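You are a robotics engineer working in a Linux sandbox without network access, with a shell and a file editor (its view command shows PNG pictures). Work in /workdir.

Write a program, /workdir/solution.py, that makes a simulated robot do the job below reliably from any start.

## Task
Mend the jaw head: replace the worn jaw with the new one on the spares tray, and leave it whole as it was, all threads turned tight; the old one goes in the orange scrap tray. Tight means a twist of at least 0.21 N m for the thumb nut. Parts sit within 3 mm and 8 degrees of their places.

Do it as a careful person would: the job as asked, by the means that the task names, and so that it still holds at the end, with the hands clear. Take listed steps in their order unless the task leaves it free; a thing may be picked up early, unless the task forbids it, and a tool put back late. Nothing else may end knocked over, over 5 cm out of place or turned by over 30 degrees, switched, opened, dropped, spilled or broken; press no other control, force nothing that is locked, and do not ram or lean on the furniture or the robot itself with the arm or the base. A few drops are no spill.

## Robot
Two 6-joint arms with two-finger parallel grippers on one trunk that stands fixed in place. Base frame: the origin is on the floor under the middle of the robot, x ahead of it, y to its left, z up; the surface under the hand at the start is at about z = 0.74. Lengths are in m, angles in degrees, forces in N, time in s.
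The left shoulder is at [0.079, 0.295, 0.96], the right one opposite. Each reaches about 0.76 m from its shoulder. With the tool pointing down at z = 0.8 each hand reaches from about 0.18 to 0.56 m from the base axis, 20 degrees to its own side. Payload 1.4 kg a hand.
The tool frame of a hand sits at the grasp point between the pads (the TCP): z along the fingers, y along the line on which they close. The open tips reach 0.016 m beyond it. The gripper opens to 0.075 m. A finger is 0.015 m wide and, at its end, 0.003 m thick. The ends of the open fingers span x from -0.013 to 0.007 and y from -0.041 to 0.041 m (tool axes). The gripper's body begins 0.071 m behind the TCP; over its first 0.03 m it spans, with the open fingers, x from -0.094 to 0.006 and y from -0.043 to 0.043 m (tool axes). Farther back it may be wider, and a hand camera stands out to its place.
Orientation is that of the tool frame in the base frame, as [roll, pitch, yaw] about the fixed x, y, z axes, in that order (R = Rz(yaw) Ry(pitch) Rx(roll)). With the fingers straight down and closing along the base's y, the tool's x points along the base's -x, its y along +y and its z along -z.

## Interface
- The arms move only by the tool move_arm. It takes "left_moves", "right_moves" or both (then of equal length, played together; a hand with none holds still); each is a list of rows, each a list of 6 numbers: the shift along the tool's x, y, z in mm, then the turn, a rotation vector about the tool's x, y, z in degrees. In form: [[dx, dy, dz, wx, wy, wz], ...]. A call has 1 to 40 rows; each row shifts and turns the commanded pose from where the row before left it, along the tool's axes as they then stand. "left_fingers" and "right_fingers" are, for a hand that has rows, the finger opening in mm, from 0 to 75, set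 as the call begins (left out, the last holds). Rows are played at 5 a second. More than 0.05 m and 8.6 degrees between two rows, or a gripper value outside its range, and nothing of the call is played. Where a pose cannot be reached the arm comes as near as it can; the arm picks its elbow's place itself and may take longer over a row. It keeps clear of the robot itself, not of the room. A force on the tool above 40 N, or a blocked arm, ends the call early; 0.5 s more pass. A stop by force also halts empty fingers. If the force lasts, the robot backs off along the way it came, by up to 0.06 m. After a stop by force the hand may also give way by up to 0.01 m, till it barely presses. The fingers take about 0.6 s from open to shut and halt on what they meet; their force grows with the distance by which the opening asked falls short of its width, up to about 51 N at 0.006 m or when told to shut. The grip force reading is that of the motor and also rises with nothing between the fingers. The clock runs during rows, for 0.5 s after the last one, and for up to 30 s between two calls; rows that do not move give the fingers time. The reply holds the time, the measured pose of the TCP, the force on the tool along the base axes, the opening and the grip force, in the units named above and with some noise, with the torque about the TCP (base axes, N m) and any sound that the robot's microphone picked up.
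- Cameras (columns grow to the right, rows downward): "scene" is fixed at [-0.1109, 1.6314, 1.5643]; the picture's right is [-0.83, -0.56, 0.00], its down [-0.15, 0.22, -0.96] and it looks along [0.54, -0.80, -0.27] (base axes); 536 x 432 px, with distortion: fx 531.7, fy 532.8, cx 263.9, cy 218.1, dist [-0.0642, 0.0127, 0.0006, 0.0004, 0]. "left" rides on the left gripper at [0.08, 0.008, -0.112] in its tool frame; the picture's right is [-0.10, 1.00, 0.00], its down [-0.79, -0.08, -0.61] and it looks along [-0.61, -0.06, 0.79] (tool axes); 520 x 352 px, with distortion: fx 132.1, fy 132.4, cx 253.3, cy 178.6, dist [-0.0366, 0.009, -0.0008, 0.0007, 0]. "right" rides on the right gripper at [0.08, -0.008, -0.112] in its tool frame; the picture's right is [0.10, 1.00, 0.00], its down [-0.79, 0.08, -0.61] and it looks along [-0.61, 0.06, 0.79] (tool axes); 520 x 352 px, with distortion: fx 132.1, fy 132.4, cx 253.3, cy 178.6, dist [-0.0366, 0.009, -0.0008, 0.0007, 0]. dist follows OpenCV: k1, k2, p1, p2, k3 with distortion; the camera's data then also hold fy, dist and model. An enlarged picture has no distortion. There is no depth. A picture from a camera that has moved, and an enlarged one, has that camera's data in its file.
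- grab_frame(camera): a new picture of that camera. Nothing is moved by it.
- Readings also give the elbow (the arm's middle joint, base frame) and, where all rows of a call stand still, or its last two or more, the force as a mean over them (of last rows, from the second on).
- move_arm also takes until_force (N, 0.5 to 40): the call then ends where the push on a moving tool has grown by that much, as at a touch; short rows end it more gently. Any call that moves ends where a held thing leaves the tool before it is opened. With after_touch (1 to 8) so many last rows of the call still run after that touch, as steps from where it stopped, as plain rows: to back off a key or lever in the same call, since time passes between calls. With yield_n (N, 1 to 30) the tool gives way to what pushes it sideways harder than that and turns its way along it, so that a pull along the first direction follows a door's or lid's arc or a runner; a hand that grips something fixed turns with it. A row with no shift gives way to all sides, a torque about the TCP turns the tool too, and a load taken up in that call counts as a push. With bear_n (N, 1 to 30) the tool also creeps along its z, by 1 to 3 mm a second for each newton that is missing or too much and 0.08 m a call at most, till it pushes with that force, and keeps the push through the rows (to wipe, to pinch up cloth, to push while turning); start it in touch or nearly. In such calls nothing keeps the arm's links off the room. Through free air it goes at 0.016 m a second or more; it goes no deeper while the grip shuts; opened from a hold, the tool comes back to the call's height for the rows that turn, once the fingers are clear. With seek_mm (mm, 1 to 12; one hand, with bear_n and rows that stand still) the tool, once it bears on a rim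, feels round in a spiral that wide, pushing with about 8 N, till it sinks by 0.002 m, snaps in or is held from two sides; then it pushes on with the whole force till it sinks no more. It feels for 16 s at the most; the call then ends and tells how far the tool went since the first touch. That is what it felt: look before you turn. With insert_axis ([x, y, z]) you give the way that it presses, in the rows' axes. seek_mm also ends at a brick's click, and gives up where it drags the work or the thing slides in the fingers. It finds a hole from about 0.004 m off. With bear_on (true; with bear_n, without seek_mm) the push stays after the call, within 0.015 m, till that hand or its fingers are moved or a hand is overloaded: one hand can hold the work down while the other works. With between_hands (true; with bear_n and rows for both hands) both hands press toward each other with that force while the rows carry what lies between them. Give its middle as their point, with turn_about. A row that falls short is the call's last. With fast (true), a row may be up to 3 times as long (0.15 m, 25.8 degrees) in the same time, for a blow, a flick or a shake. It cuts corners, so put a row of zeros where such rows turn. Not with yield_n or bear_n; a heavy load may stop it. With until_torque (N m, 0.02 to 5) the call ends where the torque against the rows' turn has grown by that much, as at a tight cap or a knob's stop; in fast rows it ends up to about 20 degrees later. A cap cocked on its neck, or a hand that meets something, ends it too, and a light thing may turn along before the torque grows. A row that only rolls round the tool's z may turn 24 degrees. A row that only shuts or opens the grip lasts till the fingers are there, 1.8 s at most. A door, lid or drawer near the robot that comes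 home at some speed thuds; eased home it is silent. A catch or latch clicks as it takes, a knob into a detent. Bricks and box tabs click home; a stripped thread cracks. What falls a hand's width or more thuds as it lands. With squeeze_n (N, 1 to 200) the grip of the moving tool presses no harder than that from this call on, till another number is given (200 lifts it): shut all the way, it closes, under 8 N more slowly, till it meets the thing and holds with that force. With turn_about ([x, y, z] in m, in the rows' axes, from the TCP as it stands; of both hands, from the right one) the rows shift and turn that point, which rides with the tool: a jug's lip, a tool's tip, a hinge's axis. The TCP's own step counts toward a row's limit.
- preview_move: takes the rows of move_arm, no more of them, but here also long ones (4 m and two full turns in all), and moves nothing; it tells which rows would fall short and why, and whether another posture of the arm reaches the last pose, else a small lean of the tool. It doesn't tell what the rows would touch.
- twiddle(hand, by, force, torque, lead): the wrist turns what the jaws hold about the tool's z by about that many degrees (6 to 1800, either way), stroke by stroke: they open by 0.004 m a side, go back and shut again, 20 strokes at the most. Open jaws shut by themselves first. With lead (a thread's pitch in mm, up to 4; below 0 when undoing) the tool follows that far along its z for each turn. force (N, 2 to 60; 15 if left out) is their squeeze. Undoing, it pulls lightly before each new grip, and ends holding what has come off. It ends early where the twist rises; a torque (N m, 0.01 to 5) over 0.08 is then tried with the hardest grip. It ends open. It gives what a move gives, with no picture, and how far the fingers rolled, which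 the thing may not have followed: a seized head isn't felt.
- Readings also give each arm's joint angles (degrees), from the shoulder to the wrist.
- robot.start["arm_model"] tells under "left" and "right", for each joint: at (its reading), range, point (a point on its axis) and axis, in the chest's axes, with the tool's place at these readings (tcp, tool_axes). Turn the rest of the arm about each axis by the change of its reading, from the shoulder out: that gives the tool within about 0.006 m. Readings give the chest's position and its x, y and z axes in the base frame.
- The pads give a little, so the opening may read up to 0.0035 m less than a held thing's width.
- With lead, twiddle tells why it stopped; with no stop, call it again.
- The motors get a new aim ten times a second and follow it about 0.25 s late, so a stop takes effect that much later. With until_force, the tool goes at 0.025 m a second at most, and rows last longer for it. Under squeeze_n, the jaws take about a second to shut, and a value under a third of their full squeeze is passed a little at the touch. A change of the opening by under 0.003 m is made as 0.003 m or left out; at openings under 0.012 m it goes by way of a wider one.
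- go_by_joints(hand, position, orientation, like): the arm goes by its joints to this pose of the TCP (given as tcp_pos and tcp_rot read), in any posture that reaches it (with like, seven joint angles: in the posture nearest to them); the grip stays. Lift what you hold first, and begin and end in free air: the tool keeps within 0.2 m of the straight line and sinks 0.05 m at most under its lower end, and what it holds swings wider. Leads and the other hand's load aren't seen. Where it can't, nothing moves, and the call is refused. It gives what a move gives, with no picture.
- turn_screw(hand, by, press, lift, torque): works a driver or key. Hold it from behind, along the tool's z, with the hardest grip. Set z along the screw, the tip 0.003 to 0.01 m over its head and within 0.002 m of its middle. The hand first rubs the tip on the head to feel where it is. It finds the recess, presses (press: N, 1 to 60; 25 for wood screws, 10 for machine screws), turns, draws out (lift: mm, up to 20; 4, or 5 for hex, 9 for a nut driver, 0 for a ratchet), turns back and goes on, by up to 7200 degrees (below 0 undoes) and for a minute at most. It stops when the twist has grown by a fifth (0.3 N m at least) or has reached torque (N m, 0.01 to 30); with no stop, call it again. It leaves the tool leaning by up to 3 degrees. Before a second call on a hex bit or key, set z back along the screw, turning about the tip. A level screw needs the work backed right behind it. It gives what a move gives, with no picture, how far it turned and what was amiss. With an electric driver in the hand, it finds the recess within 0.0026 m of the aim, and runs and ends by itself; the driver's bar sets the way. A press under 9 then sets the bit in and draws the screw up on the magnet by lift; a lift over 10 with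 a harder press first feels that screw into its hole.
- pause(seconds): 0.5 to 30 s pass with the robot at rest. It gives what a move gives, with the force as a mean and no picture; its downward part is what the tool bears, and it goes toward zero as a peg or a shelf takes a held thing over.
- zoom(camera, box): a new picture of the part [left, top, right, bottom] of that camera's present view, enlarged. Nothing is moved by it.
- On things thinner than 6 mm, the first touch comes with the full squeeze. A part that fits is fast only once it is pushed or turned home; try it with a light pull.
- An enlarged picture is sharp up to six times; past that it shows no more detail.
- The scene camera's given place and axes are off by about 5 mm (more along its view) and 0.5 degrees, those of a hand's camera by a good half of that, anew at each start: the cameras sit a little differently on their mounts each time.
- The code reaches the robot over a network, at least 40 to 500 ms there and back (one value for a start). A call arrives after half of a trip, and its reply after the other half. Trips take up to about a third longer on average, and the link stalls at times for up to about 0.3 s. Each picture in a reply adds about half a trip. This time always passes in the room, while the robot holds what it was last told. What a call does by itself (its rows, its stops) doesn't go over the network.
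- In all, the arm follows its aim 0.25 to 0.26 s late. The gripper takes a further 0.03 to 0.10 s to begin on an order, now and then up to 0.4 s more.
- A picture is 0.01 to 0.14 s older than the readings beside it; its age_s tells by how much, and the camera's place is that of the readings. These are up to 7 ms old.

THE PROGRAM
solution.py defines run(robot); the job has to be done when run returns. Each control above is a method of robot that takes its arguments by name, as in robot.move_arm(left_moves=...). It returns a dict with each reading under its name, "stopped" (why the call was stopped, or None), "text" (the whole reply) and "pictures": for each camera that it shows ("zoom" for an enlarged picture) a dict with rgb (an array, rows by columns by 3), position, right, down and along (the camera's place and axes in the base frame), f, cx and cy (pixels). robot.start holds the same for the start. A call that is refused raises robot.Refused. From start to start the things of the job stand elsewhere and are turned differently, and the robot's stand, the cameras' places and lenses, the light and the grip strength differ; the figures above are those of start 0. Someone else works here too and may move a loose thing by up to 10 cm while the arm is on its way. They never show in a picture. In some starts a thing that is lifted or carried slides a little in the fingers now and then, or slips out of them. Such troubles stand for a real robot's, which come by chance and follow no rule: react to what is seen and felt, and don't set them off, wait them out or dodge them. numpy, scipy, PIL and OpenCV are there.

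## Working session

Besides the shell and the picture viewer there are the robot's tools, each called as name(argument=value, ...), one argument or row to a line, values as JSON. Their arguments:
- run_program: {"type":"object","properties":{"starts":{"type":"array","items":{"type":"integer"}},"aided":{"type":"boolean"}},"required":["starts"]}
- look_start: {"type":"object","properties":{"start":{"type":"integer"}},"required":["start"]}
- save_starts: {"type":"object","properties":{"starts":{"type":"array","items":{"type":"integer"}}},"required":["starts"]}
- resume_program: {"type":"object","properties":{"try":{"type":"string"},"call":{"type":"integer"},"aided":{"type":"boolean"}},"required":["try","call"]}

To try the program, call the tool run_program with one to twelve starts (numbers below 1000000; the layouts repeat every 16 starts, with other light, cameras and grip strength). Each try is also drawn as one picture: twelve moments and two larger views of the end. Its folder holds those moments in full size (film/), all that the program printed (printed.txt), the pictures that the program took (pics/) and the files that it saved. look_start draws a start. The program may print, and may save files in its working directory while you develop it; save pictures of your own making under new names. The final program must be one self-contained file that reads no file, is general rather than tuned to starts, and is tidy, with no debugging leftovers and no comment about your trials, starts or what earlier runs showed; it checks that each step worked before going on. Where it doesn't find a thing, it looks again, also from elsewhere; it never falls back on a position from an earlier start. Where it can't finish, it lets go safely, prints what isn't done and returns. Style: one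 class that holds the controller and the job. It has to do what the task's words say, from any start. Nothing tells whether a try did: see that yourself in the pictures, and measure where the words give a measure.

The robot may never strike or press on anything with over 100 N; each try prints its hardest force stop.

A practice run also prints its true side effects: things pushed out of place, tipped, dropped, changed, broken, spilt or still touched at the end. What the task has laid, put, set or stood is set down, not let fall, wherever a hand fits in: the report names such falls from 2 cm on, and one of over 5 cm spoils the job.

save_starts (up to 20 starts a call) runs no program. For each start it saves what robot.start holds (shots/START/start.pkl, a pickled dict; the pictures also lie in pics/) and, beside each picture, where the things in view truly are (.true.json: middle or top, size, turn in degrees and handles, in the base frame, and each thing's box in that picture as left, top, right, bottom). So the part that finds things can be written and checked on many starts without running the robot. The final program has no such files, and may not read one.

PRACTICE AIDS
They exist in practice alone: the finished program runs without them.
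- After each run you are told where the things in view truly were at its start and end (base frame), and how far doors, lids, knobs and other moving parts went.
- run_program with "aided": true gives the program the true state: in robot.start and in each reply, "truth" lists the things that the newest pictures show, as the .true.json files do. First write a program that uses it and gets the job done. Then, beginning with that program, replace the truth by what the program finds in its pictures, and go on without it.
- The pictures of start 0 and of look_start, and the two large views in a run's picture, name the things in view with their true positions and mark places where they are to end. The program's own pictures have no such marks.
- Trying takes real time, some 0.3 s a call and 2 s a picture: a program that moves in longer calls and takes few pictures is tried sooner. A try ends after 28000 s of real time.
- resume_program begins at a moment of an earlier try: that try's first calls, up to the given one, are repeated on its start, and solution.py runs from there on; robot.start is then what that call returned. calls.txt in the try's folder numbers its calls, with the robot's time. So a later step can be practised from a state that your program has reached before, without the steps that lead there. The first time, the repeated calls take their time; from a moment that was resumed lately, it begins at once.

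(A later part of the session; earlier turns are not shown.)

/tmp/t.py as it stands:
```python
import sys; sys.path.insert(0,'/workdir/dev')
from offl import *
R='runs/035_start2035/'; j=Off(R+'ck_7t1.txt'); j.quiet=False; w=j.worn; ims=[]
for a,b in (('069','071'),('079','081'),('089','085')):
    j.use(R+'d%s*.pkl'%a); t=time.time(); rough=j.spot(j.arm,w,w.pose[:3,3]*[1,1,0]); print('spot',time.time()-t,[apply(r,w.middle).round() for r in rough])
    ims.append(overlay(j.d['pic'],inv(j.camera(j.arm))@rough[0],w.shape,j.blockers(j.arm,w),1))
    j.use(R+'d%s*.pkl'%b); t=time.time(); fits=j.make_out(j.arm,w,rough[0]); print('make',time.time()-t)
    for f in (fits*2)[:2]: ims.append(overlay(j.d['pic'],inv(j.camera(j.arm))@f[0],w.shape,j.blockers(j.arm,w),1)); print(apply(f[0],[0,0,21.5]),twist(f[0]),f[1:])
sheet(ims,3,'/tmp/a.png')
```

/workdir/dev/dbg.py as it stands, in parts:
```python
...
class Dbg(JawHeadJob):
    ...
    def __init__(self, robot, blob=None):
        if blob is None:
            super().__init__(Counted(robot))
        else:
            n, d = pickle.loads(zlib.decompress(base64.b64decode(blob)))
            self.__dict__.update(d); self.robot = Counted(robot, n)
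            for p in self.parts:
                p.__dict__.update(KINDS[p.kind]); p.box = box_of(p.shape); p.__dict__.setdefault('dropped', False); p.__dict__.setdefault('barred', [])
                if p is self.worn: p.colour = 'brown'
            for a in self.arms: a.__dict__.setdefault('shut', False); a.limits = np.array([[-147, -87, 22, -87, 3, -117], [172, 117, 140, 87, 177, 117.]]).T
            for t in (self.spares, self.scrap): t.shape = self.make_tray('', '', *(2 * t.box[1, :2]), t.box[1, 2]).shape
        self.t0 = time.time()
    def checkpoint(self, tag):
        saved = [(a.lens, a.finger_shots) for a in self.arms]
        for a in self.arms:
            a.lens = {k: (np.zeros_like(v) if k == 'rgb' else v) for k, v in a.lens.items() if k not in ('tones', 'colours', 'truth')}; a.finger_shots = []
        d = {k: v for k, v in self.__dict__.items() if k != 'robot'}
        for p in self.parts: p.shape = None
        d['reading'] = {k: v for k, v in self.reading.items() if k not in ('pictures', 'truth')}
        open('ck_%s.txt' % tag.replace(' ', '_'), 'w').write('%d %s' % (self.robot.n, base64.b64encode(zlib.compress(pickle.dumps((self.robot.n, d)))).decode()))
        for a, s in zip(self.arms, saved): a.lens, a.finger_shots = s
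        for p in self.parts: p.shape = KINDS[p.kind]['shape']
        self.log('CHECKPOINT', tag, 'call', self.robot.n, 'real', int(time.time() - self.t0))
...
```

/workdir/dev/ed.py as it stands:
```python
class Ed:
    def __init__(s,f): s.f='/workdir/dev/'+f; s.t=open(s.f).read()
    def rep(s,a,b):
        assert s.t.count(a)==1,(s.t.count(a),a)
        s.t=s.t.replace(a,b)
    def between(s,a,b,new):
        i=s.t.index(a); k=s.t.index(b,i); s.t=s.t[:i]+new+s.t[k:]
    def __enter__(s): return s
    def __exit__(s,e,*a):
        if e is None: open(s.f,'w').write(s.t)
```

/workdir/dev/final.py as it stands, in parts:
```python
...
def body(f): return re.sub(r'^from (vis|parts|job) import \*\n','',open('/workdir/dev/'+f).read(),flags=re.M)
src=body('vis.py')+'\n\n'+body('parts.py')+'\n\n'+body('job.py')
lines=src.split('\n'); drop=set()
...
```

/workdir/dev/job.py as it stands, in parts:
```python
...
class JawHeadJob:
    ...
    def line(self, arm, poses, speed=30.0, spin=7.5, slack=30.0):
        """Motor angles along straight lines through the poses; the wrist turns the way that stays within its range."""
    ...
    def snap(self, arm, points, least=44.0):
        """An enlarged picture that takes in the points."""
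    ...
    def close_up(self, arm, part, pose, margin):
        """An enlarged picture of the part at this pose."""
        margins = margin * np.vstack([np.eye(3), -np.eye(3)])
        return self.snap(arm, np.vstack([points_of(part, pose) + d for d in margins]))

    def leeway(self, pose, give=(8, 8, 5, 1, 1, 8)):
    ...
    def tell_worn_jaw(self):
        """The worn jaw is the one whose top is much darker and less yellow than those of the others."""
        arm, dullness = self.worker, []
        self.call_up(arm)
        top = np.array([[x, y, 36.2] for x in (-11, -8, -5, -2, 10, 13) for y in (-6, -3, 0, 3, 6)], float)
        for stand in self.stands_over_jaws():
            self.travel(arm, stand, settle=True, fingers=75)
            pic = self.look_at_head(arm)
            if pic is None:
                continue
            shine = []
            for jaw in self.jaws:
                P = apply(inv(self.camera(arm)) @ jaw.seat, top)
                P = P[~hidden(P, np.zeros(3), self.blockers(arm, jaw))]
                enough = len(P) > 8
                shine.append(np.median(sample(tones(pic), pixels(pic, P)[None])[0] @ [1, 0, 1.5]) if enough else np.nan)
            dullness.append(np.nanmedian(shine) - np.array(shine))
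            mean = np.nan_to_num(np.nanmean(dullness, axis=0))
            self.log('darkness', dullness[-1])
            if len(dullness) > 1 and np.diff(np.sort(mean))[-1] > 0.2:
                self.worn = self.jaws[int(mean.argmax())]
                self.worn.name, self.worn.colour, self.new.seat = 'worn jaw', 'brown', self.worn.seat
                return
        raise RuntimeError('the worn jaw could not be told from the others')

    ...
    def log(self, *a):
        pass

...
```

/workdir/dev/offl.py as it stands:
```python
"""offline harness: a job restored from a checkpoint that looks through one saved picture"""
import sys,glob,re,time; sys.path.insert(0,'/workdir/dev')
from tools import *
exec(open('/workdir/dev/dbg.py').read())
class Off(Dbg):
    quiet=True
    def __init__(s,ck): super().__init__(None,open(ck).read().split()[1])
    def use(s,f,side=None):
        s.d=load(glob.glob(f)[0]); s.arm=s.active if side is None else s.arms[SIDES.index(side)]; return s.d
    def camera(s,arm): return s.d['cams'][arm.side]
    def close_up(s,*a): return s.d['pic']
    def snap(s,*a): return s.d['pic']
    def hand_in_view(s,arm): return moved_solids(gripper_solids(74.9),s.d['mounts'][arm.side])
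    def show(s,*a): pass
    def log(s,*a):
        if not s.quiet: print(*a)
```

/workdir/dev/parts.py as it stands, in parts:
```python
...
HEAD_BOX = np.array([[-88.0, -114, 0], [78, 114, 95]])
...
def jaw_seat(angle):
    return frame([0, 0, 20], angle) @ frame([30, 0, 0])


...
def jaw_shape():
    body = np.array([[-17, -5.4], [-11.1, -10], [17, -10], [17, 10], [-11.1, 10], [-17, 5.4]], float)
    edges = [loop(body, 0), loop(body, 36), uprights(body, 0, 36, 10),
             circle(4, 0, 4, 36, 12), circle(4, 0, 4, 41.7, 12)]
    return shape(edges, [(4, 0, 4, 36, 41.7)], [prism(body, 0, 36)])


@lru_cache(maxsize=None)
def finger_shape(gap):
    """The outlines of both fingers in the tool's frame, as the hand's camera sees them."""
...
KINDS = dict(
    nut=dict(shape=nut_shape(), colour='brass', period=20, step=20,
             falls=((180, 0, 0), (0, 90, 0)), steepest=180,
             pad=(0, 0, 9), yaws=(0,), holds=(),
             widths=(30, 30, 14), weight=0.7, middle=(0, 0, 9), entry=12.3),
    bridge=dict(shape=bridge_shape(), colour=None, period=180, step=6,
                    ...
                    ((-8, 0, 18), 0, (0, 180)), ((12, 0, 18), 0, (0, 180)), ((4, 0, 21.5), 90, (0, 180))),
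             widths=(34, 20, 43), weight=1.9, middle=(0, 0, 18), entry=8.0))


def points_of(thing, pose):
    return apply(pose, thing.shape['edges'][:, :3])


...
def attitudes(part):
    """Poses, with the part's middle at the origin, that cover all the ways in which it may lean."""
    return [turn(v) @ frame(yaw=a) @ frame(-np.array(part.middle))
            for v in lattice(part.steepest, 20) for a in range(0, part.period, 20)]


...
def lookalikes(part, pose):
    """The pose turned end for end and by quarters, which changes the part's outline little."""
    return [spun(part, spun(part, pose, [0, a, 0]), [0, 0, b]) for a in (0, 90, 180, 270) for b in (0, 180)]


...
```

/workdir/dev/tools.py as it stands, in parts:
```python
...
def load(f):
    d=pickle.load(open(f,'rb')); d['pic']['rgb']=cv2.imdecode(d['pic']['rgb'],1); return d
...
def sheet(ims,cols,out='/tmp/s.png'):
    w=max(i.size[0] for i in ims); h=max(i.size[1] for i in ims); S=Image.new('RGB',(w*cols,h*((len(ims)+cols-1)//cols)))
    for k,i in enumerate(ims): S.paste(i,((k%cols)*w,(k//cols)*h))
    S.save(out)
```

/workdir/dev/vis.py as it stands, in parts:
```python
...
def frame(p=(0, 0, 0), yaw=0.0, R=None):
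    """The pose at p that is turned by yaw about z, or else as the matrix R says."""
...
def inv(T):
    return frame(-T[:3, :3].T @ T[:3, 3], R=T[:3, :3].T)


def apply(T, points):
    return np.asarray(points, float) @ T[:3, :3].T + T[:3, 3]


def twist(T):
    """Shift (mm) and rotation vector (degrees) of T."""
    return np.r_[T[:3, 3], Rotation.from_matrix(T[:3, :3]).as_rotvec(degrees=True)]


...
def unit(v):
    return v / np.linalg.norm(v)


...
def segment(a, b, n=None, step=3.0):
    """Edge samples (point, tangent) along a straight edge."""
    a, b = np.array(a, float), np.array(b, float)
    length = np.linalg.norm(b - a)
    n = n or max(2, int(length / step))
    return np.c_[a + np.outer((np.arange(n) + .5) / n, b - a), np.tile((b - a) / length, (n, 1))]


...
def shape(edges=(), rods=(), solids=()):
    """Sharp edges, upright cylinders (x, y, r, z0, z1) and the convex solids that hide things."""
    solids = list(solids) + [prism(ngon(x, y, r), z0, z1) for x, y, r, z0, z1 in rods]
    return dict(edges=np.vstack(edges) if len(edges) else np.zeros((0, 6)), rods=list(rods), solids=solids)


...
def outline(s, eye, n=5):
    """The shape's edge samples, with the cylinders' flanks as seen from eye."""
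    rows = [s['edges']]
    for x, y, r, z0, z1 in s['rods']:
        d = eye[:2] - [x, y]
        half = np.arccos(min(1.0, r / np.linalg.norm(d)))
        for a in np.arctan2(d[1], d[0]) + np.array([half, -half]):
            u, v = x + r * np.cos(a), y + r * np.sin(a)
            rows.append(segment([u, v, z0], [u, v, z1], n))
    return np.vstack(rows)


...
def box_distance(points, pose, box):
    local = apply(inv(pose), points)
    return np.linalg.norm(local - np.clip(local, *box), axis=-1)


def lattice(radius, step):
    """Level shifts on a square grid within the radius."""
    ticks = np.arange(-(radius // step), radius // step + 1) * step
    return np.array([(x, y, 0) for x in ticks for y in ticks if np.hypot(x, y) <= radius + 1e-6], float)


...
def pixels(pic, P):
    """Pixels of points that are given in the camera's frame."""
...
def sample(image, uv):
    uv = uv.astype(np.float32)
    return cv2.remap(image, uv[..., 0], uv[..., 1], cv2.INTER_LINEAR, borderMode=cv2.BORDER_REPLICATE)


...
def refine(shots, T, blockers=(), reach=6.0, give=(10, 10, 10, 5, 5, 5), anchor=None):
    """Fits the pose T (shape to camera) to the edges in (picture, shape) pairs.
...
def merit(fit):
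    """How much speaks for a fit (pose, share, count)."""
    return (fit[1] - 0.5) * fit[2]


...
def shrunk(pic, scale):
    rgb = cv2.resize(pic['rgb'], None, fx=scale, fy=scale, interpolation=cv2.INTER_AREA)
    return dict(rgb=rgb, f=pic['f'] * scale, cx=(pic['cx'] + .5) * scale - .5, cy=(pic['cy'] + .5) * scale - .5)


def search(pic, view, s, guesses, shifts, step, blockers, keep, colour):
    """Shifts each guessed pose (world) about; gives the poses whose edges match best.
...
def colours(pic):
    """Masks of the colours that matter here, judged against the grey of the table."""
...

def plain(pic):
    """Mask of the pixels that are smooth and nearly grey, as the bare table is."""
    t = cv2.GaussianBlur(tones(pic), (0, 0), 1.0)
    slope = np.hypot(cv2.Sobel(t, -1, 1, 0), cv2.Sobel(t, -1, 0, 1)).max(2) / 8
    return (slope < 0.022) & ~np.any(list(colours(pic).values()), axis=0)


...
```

View /tmp/a.png

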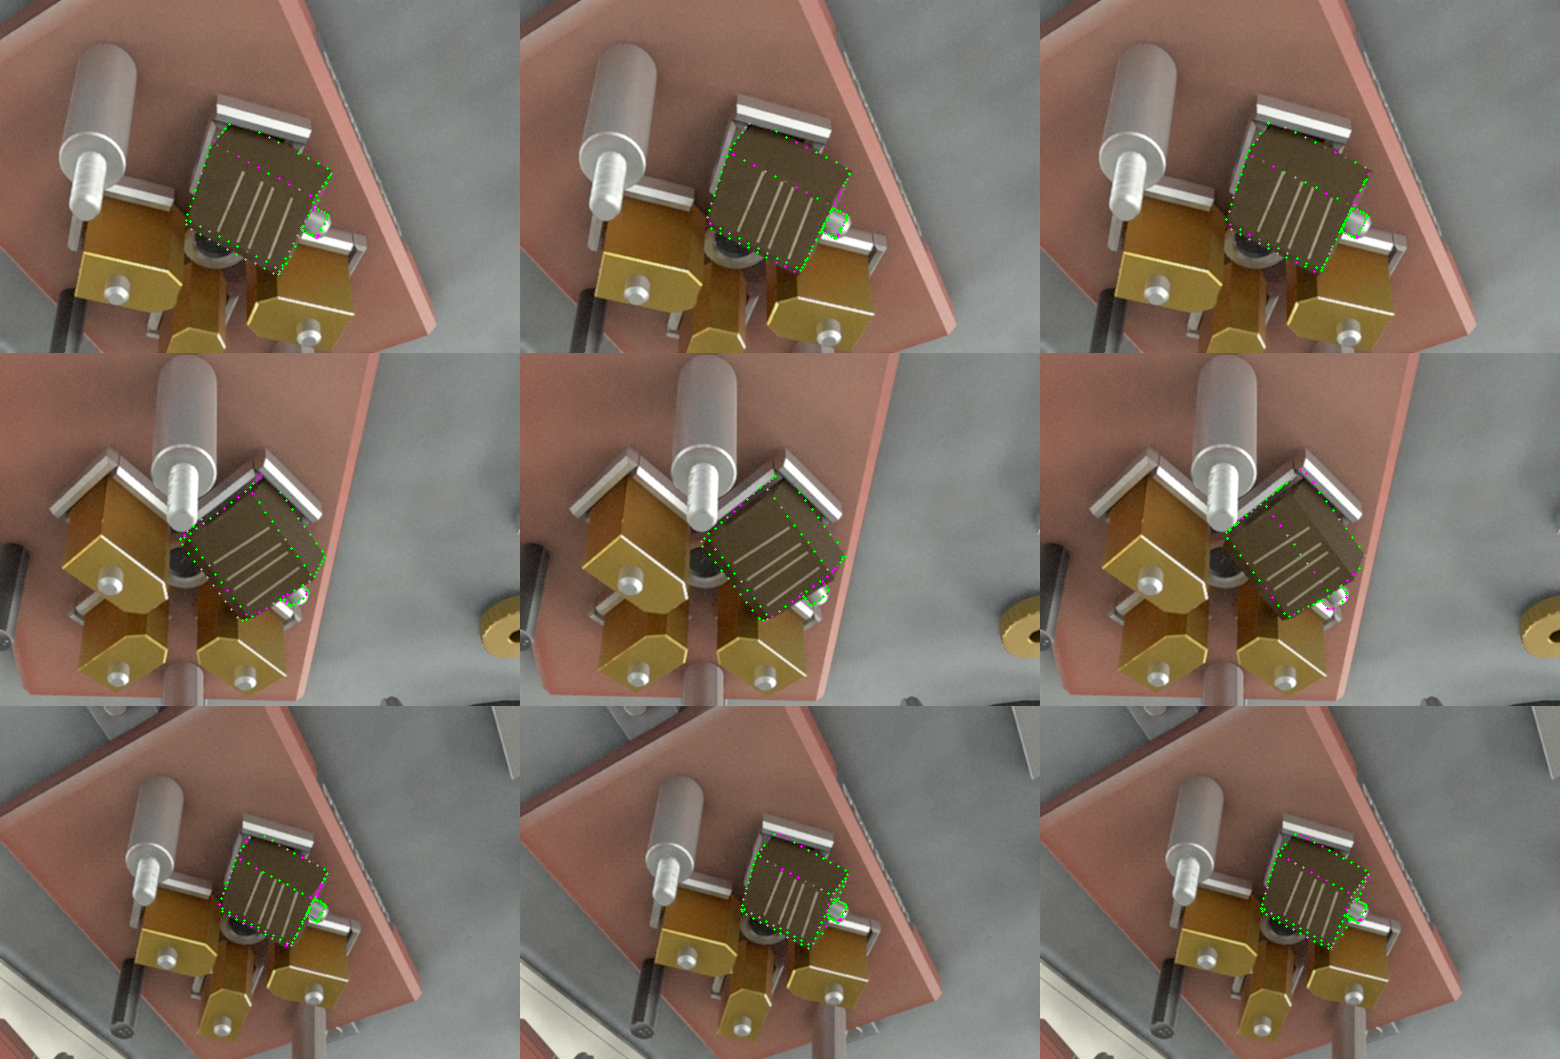

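```bash
cd /workdir && python3 - <<'E'
import sys; sys.path.insert(0,'dev')
from ed import Ed
with Ed('vis.py') as e:
    e.rep('''def plain(pic):''','''def unscratched(pic):
    """The picture without the thin bright lines on what is brown, which would pass for edges."""
    brown = cv2.morphologyEx(colours(pic)['brown'].astype(np.uint8), cv2.MORPH_CLOSE, np.ones((11, 11)))
    within = cv2.erode(brown, np.ones((5, 5)))[..., None]
    return dict(pic, rgb=np.where(within, cv2.medianBlur(pic['rgb'], 13), pic['rgb']))


def plain(pic):''')
with Ed('job.py') as e:
    e.rep("""        return self.snap(arm, np.vstack([points_of(part, pose) + d for d in margins]))
""","""        pic = self.snap(arm, np.vstack([points_of(part, pose) + d for d in margins]))
        return unscratched(pic) if part is self.worn else pic
""")
E
sed -i '/def close_up/d' dev/offl.py; python3 /tmp/t.py
```

```text
rough 0.86 [-21.28 -14.23   5.92 -85.27  34.74 -34.57]
rough 0.66 [ -52.81  -70.97   74.65 -100.81  -40.79  -99.67]
spot 9.55977201461792 [array([-9., -1.,  6.]), array([-40., -58.,  75.])]
found worn jaw [] level [(0.58, 67), (0.46, 35), (0.43, 35), (0.52, 27), (0.38, 26)]
make 10.310918807983398
rough 0.89 [ -7.04 -67.44  69.24 -83.28 -34.24  33.69]
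rough 0.77 [-29.02 -69.62  89.87 -35.55  84.56  33.46]
spot 10.17211651802063 [array([-19., -54.,  70.]), array([-16., -57.,  90.])]
found worn jaw [(0.71, 118, array([-22., -27.,  46.]), 118), (0.72, 104, array([-22., -28.,  47.]), 61), (0.75, 91, array([-23., -20.,  39.]), 64)] level [(0.52, 109), (0.63, 89), (0.65, 83), (0.62, 123), (0.57, 75)]
make 11.157241106033325
[-20.   -29.18  44.16] [-33.94 -16.36  54.34 -58.67 124.83 -76.32] (0.7142372881355932, 118)
[-24.41 -25.91  48.59] [ -10.77  -38.85   38.16   27.46  -69.59 -115.2 ] (0.7203846153846154, 104)
rough 0.95 [   1.16    1.78   17.86 -100.34  -39.9  -103.04]
rough 0.83 [-43.76 -81.91  90.65 -33.53 -84.7  -37.16]
rough 0.82 [-21.41  -3.42  10.95  53.11  91.87  89.39]
rough 0.75 [-54.39   7.31  39.33 100.93 -42.98  99.92]
spot 9.126413106918335 [array([14., 14., 18.]), array([-56., -69.,  91.]), array([-6.,  5., 11.]), array([-42.,  -6.,  39.])]
found worn jaw [(0.75, 96, array([-3., -9., 44.]), 102), (0.77, 72, array([-10., -20.,  63.]), 123), (0.74, 68, array([ -3., -10.,  45.]), 103), (0.73, 69, array([ -4., -11.,  46.]), 170)] level [(0.82, 34), (0.73, 30), (0.86, 21), (0.77, 44), (0.92, 13)]
make 10.925220251083374
[-1.24 -5.76 43.38] [-13.39 -22.89  48.   -43.98  96.51  42.83] (0.7516666666666666, 96)
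[ -8.55 -17.64  61.22] [-19.06 -32.28  72.95 -56.7  112.62  31.68] (0.7655555555555555, 72)
```

View /tmp/a.png

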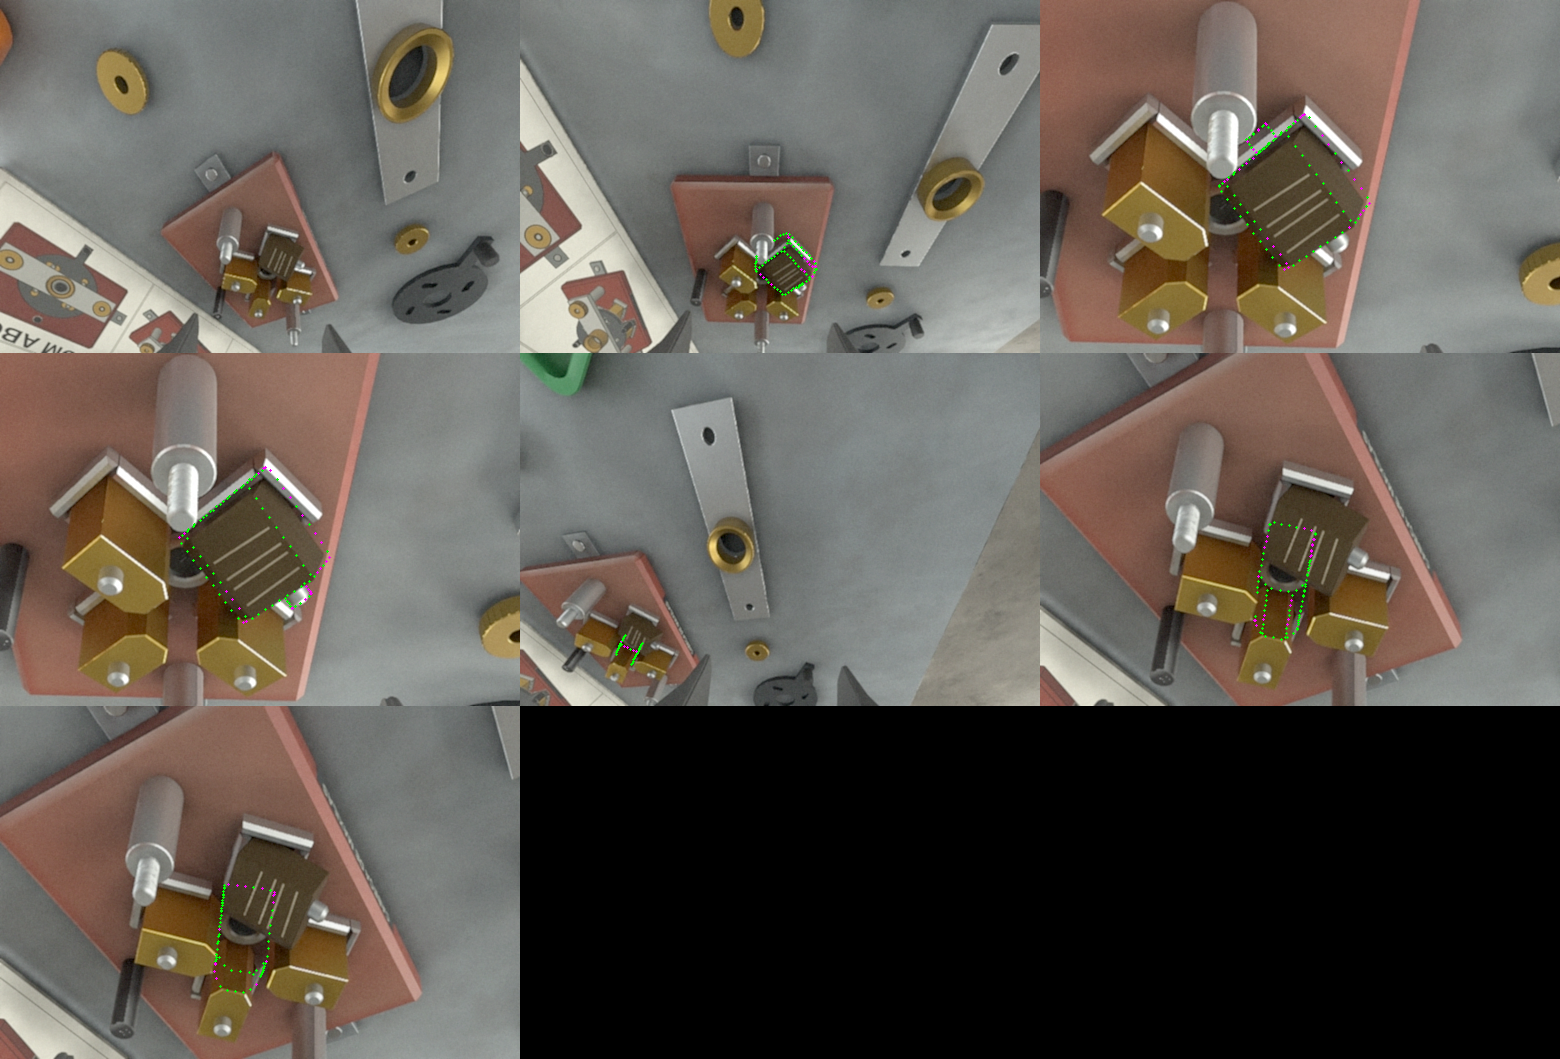

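```bash
cd /workdir && python3 - <<'E'
import sys; sys.path.insert(0,'dev')
from ed import Ed
with Ed('vis.py') as e:
    e.between('def unscratched(pic):','def plain(pic):','')
with Ed('job.py') as e:
    e.rep("""        pic = self.snap(arm, np.vstack([points_of(part, pose) + d for d in margins]))
        return unscratched(pic) if part is self.worn else pic
""","""        return self.snap(arm, np.vstack([points_of(part, pose) + d for d in margins]))
""")
E
cat > /tmp/t3.py <<'E'
import sys; sys.path.insert(0,'/workdir/dev')
from offl import *
J=KINDS['jaw']['shape']; items=[]
def face(d,T,side):
    xs=np.arange(-20,20,.15); zs=np.arange(40,-4,-.15); G=np.stack(np.broadcast_arrays(xs[None],side*10.,zs[:,None]),-1)
    img=sample(d['pic']['rgb'],pixels(d['pic'],apply(T,G))); img=(255*(img/255)**.55).astype(np.uint8); im=Image.fromarray(img); dr=ImageDraw.Draw(im,'RGBA')
    for v in range(-20,41,5):
        dr.line([((v+20)/.15,0),((v+20)/.15,400)],fill=(0,255,255,70 if v else 160)); dr.line([(0,(40-v)/.15),(400,(40-v)/.15)],fill=(0,255,255,70 if v else 160))
    dr.text((2,2),str(side),fill=(255,255,0,255)); return im
T35=pickle.load(open('/tmp/true35.pkl','rb')); d=load(glob.glob('runs/035_start2035/d071*.pkl')[0]); T=inv(d['cams']['right'])@T35[0]
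ims=[face(d,T,np.sign(inv(T)[1,3]))]
fs=glob.glob('runs/*/d*confirm_worn*.pkl')+glob.glob('runs/0[23]*/d???_worn_jaw.pkl')
for f in fs:
    d=load(f); e=inv(d['T'])[:3,3]; items.append((abs(unit(e)[1]),f,d,d['T'],np.sign(e[1])))
for r in glob.glob('runs/035_start202*'):
    L=open(r+'/log.txt').read()
    for n in re.findall(r'pic (\S+)',re.search(r'STEP 6.*?STEP 7',L,re.S).group(0))[:1]:
        d=load(r+'/'+n+'.pkl'); T=d['T']@jaw_seat(-135); e=inv(T)[:3,3]; items.append((abs(unit(e)[1]),r,d,T,np.sign(e[1])))
items=[i for i in items if refine([(i[2]['pic'],J)],i[3],i[2]['blockers'],2)[1]>.8]
items.sort(key=lambda i:-i[0])
for c,f,d,T,s in items[:17]: print(round(c,2),f,s); ims.append(face(d,T,s))
sheet(ims,6,'/tmp/a.png')
E
python3 /tmp/t3.py
```

```text
0.55 runs/035_start2025/d106_confirm_worn_jaw.pkl 1.0
0.42 runs/035_start2022 -1.0
0.42 runs/035_start2021 -1.0
0.42 runs/035_start2025/d262_confirm_worn_jaw.pkl 1.0
0.42 runs/035_start2028 -1.0
0.41 runs/035_start2025 -1.0
0.41 runs/035_start2029 -1.0
0.4 runs/035_start2026 -1.0
0.4 runs/035_start2027 -1.0
0.4 runs/035_start2023 -1.0
0.39 runs/035_start2024 -1.0
0.37 runs/035_start2020 -1.0
0.25 runs/035_start2025/d255_confirm_worn_jaw.pkl 1.0
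0.24 runs/035_start2035/d105_confirm_worn_jaw.pkl -1.0
0.11 runs/035_start2025/d272_confirm_worn_jaw.pkl -1.0
0.1 runs/035_start2025/d256_worn_jaw.pkl -1.0
0.09 runs/035_start2025/d245_worn_jaw.pkl -1.0
```

View /tmp/a.png

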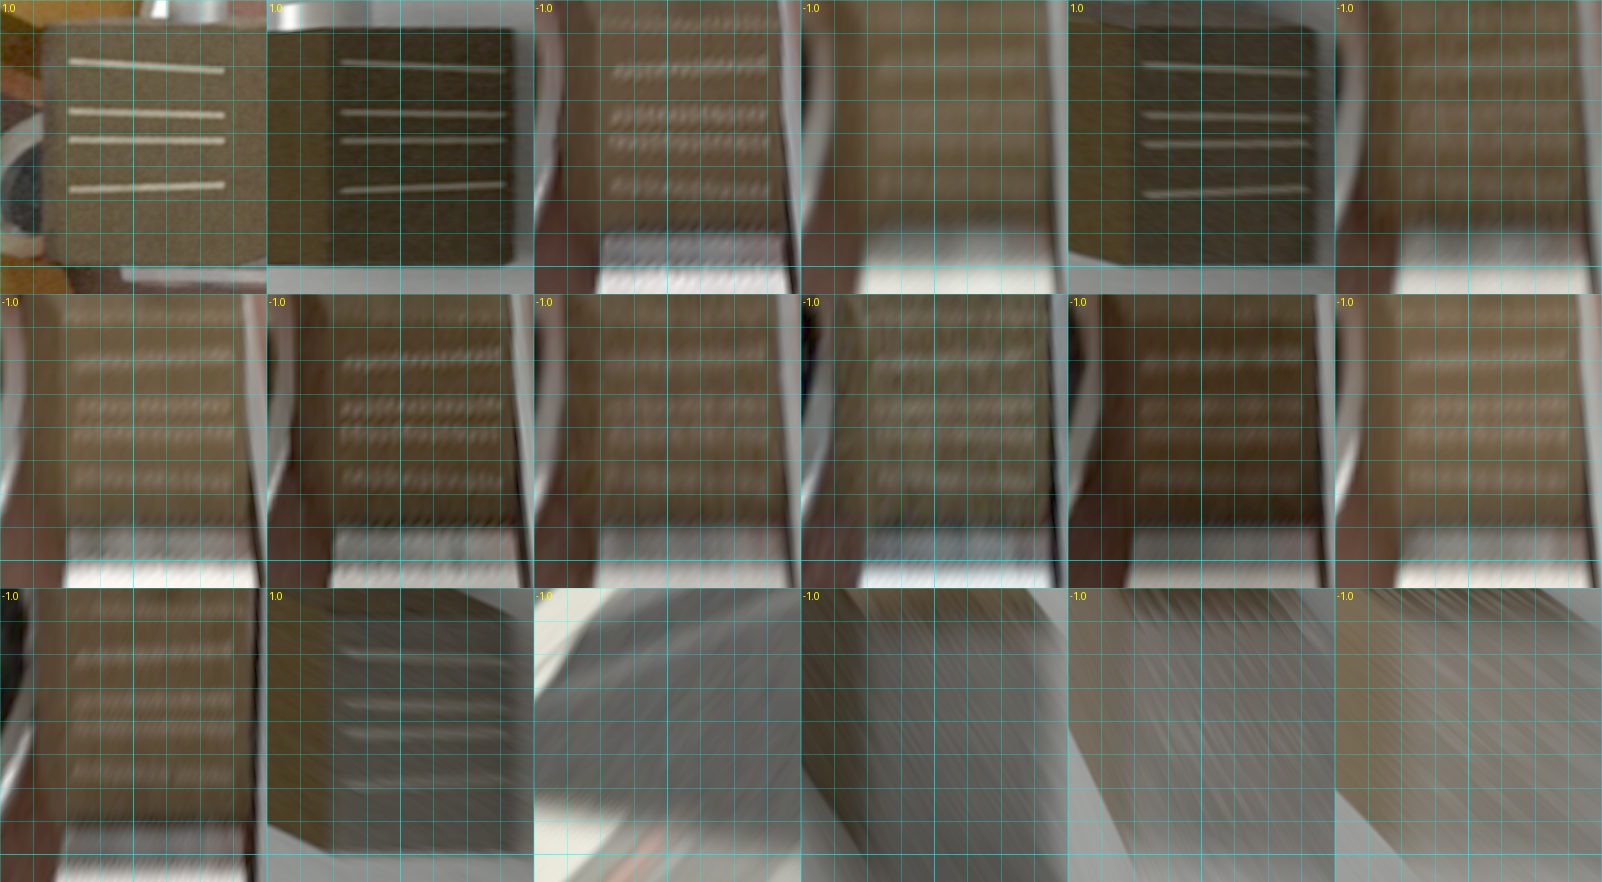

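```bash
cd /workdir && cat > /tmp/t4.py <<'E'
import sys; sys.path.insert(0,'/workdir/dev')
from offl import *
R='runs/035_start2035/'; j=Off(R+'ck_7t1.txt'); w=j.worn; ims=[]
T35=pickle.load(open('/tmp/true35.pkl','rb'))
def silhouette(pic,colour):
    mask=cv2.morphologyEx(colours(pic)[colour].astype(np.uint8),cv2.MORPH_CLOSE,np.ones((9,9)))
    return dict(rgb=np.repeat(100+80*mask[...,None],3,2),f=pic['f'],cx=pic['cx'],cy=pic['cy'])
def leaning(self,arm,pic,part,middle,true):
    view, blockers, line = inv(self.camera(arm)), self.blockers(arm, part), self.camera(arm)[:3, 3] - middle
    size = np.linalg.norm(part.shape['edges'][:, :3] - part.middle, axis=1).max()
    slides = [line * (z - middle[2]) / line[2] for z in range(8, 120, 17)]
    slides = np.array(slides[:3] + [d for d in slides[3:] if box_distance(middle + d, np.eye(4), HEAD_BOX) < size])
    small = shrunk(silhouette(pic,'brown') if SIL else pic, min(1.0, 45 * np.linalg.norm(line) / size / pic['f']))
    shifts = (lattice(size / 2, size / 10)[:, None] + slides).reshape(-1, 3)
    guesses = [frame(middle) @ T for T in attitudes(part)]
    likely = search(small, view, part.shape, guesses, shifts, size / 10, self.hand_in_view(arm), 100, None if SIL else part.colour)
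    def err(T): d=twist(inv(true)@T); return int(np.linalg.norm(apply(T,part.middle)-apply(true,part.middle))),int(np.linalg.norm(d[3:]))
    print(' likely near',[(k,err(T)) for k,T in enumerate(likely) if err(T)[1]<35])
    poses = [view @ T for T in likely]
    def refined(picture, starts, reach):
        found = [refine([(picture, part.shape)], T, blockers, reach, np.full(6, 10)) for T in starts]
        return sorted(found, key=merit, reverse=True)
    s=refined(small, poses, 5); print(' small',[(k,err(inv(view)@f[0]),round(f[1],2),f[2]) for k,f in enumerate(s) if k<4 or err(inv(view)@f[0])[1]<30])
    fits = refined(pic, [f[0] for f in s[:10]], 7); print(' fine',[(err(inv(view)@f[0]),round(merit(f))) for f in fits[:4]])
    tw=refined(pic, [T for f in fits[:3] for T in lookalikes(part, f[0])], 7); print(' twins',[(err(inv(view)@f[0]),round(merit(f))) for f in tw[:4]])
    al=refined(pic,poses,7); print(' all',[(err(inv(view)@f[0]),round(merit(f))) for f in al[:4]])
    return small
for SIL in (0,1):
  for b,T in zip(('071','081','085'),T35):
    j.use(R+'d%s*.pkl'%b); print(SIL,b); s=leaning(j,j.arm,j.d['pic'],w,apply(T,w.middle)+[4,-3,0],T); ims.append(Image.fromarray(s['rgb']))
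sheet(ims,3,'/tmp/a.png')
E
time python3 /tmp/t4.py
```

```text
0 071
 likely near []
 small [(0, (4, 176), 0.81, 97), (1, (12, 174), 0.84, 87), (2, (1, 176), 0.8, 91), (3, (8, 101), 0.81, 88)]
 fine [((0, 176), 25), ((11, 132), 23), ((0, 176), 23), ((1, 95), 23)]
 twins [((0, 8), 37), ((0, 8), 34), ((2, 167), 29), ((2, 167), 28)]
 all [((2, 176), 22), ((5, 176), 20), ((5, 177), 20), ((1, 176), 20)]
0 081
 likely near []
 small [(0, (9, 121), 0.77, 103), (1, (39, 166), 0.8, 88), (2, (4, 127), 0.79, 87), (3, (29, 151), 0.78, 89)]
 fine [((4, 129), 26), ((19, 123), 23), ((10, 121), 20), ((3, 121), 19)]
 twins [((4, 90), 34), ((3, 164), 30), ((16, 90), 28), ((14, 128), 28)]
 all [((8, 129), 26), ((6, 125), 26), ((4, 128), 26), ((8, 110), 25)]
0 085
 likely near []
 small [(0, (73, 117), 0.83, 86), (1, (13, 111), 0.85, 79), (2, (15, 124), 0.75, 107), (3, (9, 171), 0.77, 99)]
 fine [((6, 172), 36), ((20, 125), 26), ((72, 117), 26), ((4, 169), 24)]
 twins [((4, 171), 36), ((21, 126), 30), ((5, 111), 27), ((4, 90), 27)]
 all [((7, 173), 30), ((8, 149), 28), ((9, 97), 27), ((14, 159), 26)]
1 071
 likely near [(84, (12, 27))]
 small [(0, (17, 108), 0.73, 45), (1, (38, 124), 0.63, 76), (2, (9, 168), 0.6, 99), (3, (50, 120), 0.62, 76), (37, (11, 27), 0.54, 83)]
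 fine [((3, 179), 28), ((0, 176), 27), ((0, 176), 24), ((2, 92), 19)]
 twins [((0, 8), 36), ((0, 8), 36), ((0, 8), 32), ((2, 167), 30)]
 all [((5, 171), 24), ((11, 132), 24), ((15, 138), 23), ((10, 179), 23)]
1 081
 likely near []
 small [(0, (9, 113), 0.67, 86), (1, (8, 151), 0.66, 87), (2, (11, 160), 0.65, 86), (3, (8, 159), 0.64, 87)]
 fine [((4, 129), 27), ((11, 151), 19), ((19, 165), 18), ((5, 170), 17)]
 twins [((4, 90), 33), ((3, 164), 30), ((4, 129), 26), ((12, 127), 26)]
 all [((7, 178), 26), ((9, 129), 24), ((7, 123), 23), ((3, 177), 23)]
1 085
 likely near []
 small [(0, (27, 137), 0.73, 60), (1, (15, 128), 0.66, 85), (2, (17, 136), 0.71, 59), (3, (29, 126), 0.61, 87)]
 fine [((12, 130), 28), ((13, 175), 25), ((23, 137), 20), ((16, 136), 20)]
 twins [((9, 169), 35), ((15, 136), 30), ((13, 174), 28), ((11, 131), 26)]
 all [((2, 175), 28), ((11, 128), 24), ((27, 119), 23), ((72, 117), 23)]
real	1m7.027s
user	1m5.730s
sys	0m0.250s
```

```bash
cd /workdir && python3 - <<'E'
import sys; sys.path.insert(0,'dev')
from ed import Ed
with Ed('vis.py') as e:
    e.rep('''    """The shape's edge samples, with the cylinders' flanks as seen from eye."""
    rows = [s['edges']]
''','''    """The shape's edge samples, with the cylinders' flanks and the marks (edges, normal) that face the eye."""
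    rows = [s['edges']] + [edges for edges, normal in s.get('marks', ()) if unit(eye - edges[0, :3]) @ normal > 0.4]
''')
with Ed('parts.py') as e:
    e.rep('''@lru_cache(maxsize=None)
def finger_shape''','''def worn_jaw_shape():
    """A jaw with the bright scores that wear has left on both its flanks."""
    scores = ((30.0, -0.6), (22.8, -0.2), (18.7, 0.0), (11.7, 0.5))
    marks = [(segment([-8.7, 10 * side, z - rise * side], [15.7, 10 * side, z + rise * side]), [0, side, 0])
             for z, rise in scores for side in (1, -1)]
    return dict(jaw_shape(), marks=marks)


@lru_cache(maxsize=None)
def finger_shape''')
    e.rep('''middle=(0, 0, 18), entry=8.0))
''','''middle=(0, 0, 18), entry=8.0))
WORN = dict(name='worn jaw', shape=worn_jaw_shape(), colour='brown')
''')
with Ed('job.py') as e:
    e.rep("""                self.worn.name, self.worn.colour, self.new.seat = 'worn jaw', 'brown', self.worn.seat
""","""                vars(self.worn).update(WORN)
                self.new.seat = self.worn.seat
""")
with Ed('dbg.py') as e:
    e.rep("p.colour = 'brown'","vars(p).update(WORN)")
    e.rep("for p in self.parts: p.shape = KINDS[p.kind]['shape']","for p in self.parts: p.shape = WORN['shape'] if p is self.worn else KINDS[p.kind]['shape']")
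E
sed -i 's/for SIL in (0,1)/for SIL in (0,)/' /tmp/t4.py; python3 /tmp/t4.py; python3 /tmp/t.py
```

```text
0 071
 likely near [(26, (10, 26)), (28, (31, 26)), (44, (9, 26)), (76, (14, 26)), (91, (14, 27))]
 small [(0, (0, 9), 0.9, 146), (1, (2, 150), 0.83, 125), (2, (14, 16), 0.83, 122), (3, (10, 163), 0.81, 118), (5, (2, 22), 0.79, 112), (10, (6, 18), 0.68, 114), (30, (26, 20), 0.74, 58)]
 fine [((1, 8), 52), ((1, 16), 46), ((5, 10), 45), ((5, 164), 42)]
 twins [((1, 8), 53), ((1, 8), 52), ((0, 9), 50), ((2, 167), 48)]
 all [((0, 9), 45), ((13, 162), 39), ((2, 153), 32), ((4, 163), 29)]
0 081
 likely near [(27, (43, 26)), (28, (21, 26)), (71, (19, 16)), (94, (17, 30))]
 small [(0, (10, 161), 0.86, 117), (1, (8, 178), 0.79, 147), (2, (5, 176), 0.86, 115), (3, (11, 8), 0.84, 118), (4, (15, 22), 0.85, 101), (7, (5, 27), 0.76, 108), (60, (42, 28), 0.87, 23)]
 fine [((6, 1), 53), ((7, 161), 36), ((10, 164), 30), ((13, 21), 28)]
 twins [((3, 3), 54), ((6, 3), 43), ((4, 165), 34), ((4, 172), 34)]
 all [((10, 7), 36), ((8, 163), 35), ((2, 176), 34), ((5, 176), 32)]
0 085
 likely near [(31, (13, 16)), (37, (34, 15)), (59, (8, 16)), (88, (19, 32))]
 small [(0, (12, 2), 0.83, 147), (1, (4, 1), 0.84, 138), (2, (16, 169), 0.77, 135), (3, (5, 172), 0.78, 116), (20, (29, 13), 0.8, 60)]
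 fine [((6, 0), 56), ((15, 171), 49), ((3, 178), 45), ((2, 3), 43)]
 twins [((9, 0), 51), ((3, 177), 51), ((2, 0), 50), ((3, 179), 48)]
 all [((4, 3), 45), ((12, 7), 40), ((16, 169), 37), ((4, 172), 32)]
rough 0.86 [  -2.23  -18.76   12.3    29.95 -109.73 -110.61]
rough 0.66 [-56.58 -77.68  87.67 -34.09  85.38  37.54]
spot 10.189025402069092 [array([-11.,  -3.,  12.]), array([-44., -65.,  88.])]
found worn jaw [(0.83, 145, array([-23., -16.,  35.]), 71), (0.77, 146, array([-25., -17.,  33.]), 71), (0.72, 140, array([-24., -22.,  42.]), 72), (0.73, 133, array([-26., -20.,  35.]), 72)] level [(0.69, 77), (0.64, 94), (0.6, 113), (0.57, 49), (0.64, 42)]
make 10.097031593322754
[-25.02 -13.91  35.91] [ -10.8   -28.42   28.87   30.18  -81.41 -111.37] (0.8289655172413792, 145)
[-26.96 -15.12  34.54] [-12.68 -29.66  27.71 -68.88 -25.35  41.94] (0.7745205479452054, 146)
rough 0.9 [ -6.92 -66.91  69.21 -83.85 -34.59  34.14]
spot 10.101927518844604 [array([-19., -54.,  70.])]
found worn jaw [(0.9, 121, array([-23., -18.,  36.]), 68), (0.75, 117, array([-25., -19.,  35.]), 67), (0.73, 127, array([-22.,  -8.,  32.]), 52), (0.71, 134, array([-23., -22.,  40.]), 114)] level [(0.63, 139), (0.65, 118), (0.73, 115), (0.64, 127), (0.61, 79)]
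make 10.262117862701416
[-25.36 -15.35  37.2 ] [ -11.39  -29.57   29.16   31.8   -78.23 -115.67] (0.9021487603305784, 121)
[-26.99 -16.28  36.77] [-13.36 -30.7   28.49 -62.02 -28.89  32.4 ] (0.7548717948717948, 117)
rough 0.9 [-22.62 -18.27  69.28  32.69 -84.43  35.39]
rough 0.85 [-39.85  -4.78  32.74  85.48  34.73  35.56]
rough 0.75 [-42.52 -80.36  89.76 -34.74 -85.23 -35.79]
spot 8.608223676681519 [array([-36., -31.,  70.]), array([-27., -18.,  33.]), array([-55., -68.,  90.])]
found worn jaw [(0.84, 147, array([-23., -21.,  40.]), 73), (0.82, 148, array([-24., -20.,  36.]), 73), (0.8, 146, array([-28., -27.,  46.]), 75), (0.78, 138, array([-21., -15.,  34.]), 69)] level [(0.72, 106), (0.65, 133), (0.6, 130), (0.63, 98), (0.69, 77)]
make 10.109982967376709
[-25.26 -18.19  41.26] [ -11.47  -33.47   35.05   28.25  -85.12 -110.56] (0.8443537414965986, 147)
[-26.3  -17.1   36.55] [-12.61 -32.49  30.39 -71.43 -23.49  40.18] (0.8245945945945946, 148)
```

View /tmp/a.png

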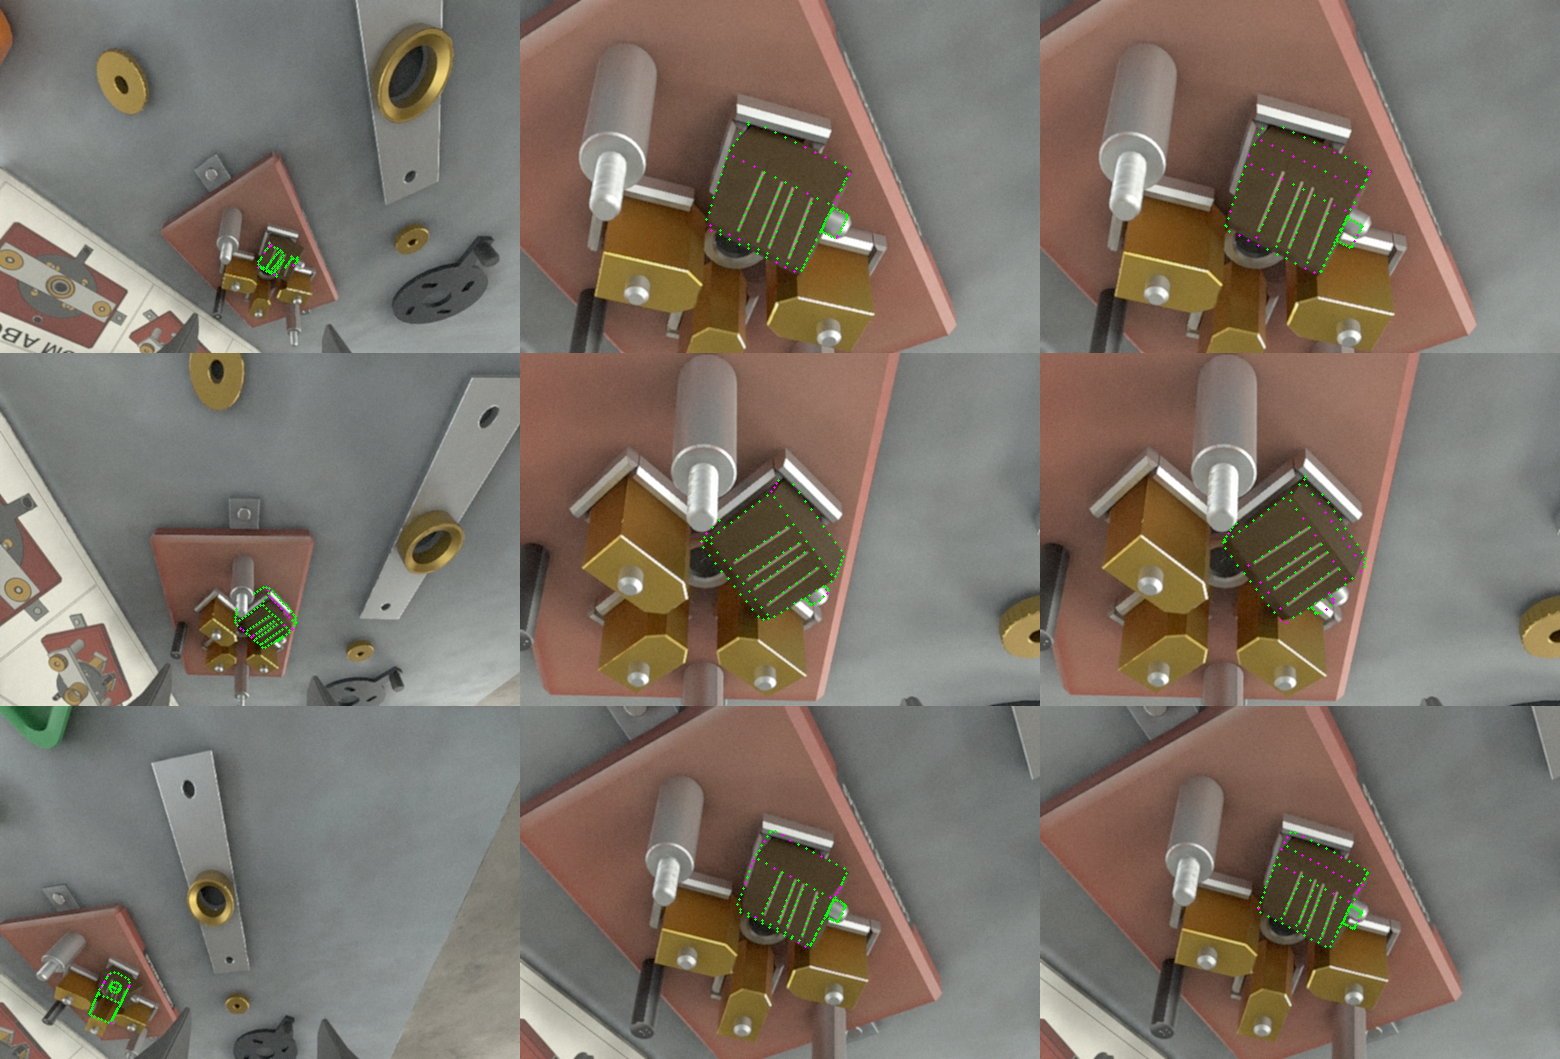

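```bash
cd /workdir; cat > /tmp/t5.py <<'E'
import sys; sys.path.insert(0,'/workdir/dev')
from offl import *
exec('J=KINDS'+open('/tmp/col.py').read().split('J=KINDS')[1].split('out={')[0])
rows=[]
for r in sorted(glob.glob('runs/0[123]*')):
    for f in sorted(glob.glob(r+'/d???_worn_jaw.pkl'))[-1:]:
        d=load(f); uv=mask(d['pic'],d['T'],d['blockers'])
        if len(uv)<20: continue
        a=refine([(d['pic'],J)],d['T'],d['blockers'],2)[1]; b=refine([(d['pic'],WORN['shape'])],d['T'],d['blockers'],2)[1]
        rows.append((sample(colours(d['pic'])['brown'].astype(np.float32),uv[None]).mean(),a,b,f))
rows.sort(); A=np.array([r[:3] for r in rows]); print(len(A),np.percentile(A,[0,5,25,50,75],axis=0).T, (A[:,2]-A[:,1]).min())
ims=[]
for r in rows[::len(rows)//12][:12]:
    p=load(r[3])['pic']; m=colours(p)['brown']; im=p['rgb'].copy(); im[m]=(0.5*im[m]+[0,127,127]).astype(np.uint8); ims.append(Image.fromarray(im).resize((390,264)))
sheet(ims,4,'/tmp/a.png')
E
python3 /tmp/t5.py
```

```text
93 [[0.28 0.42 0.57 0.64 0.69]
 [0.7  0.82 0.88 0.91 0.94]
 [0.7  0.82 0.88 0.91 0.94]] 0.0
```

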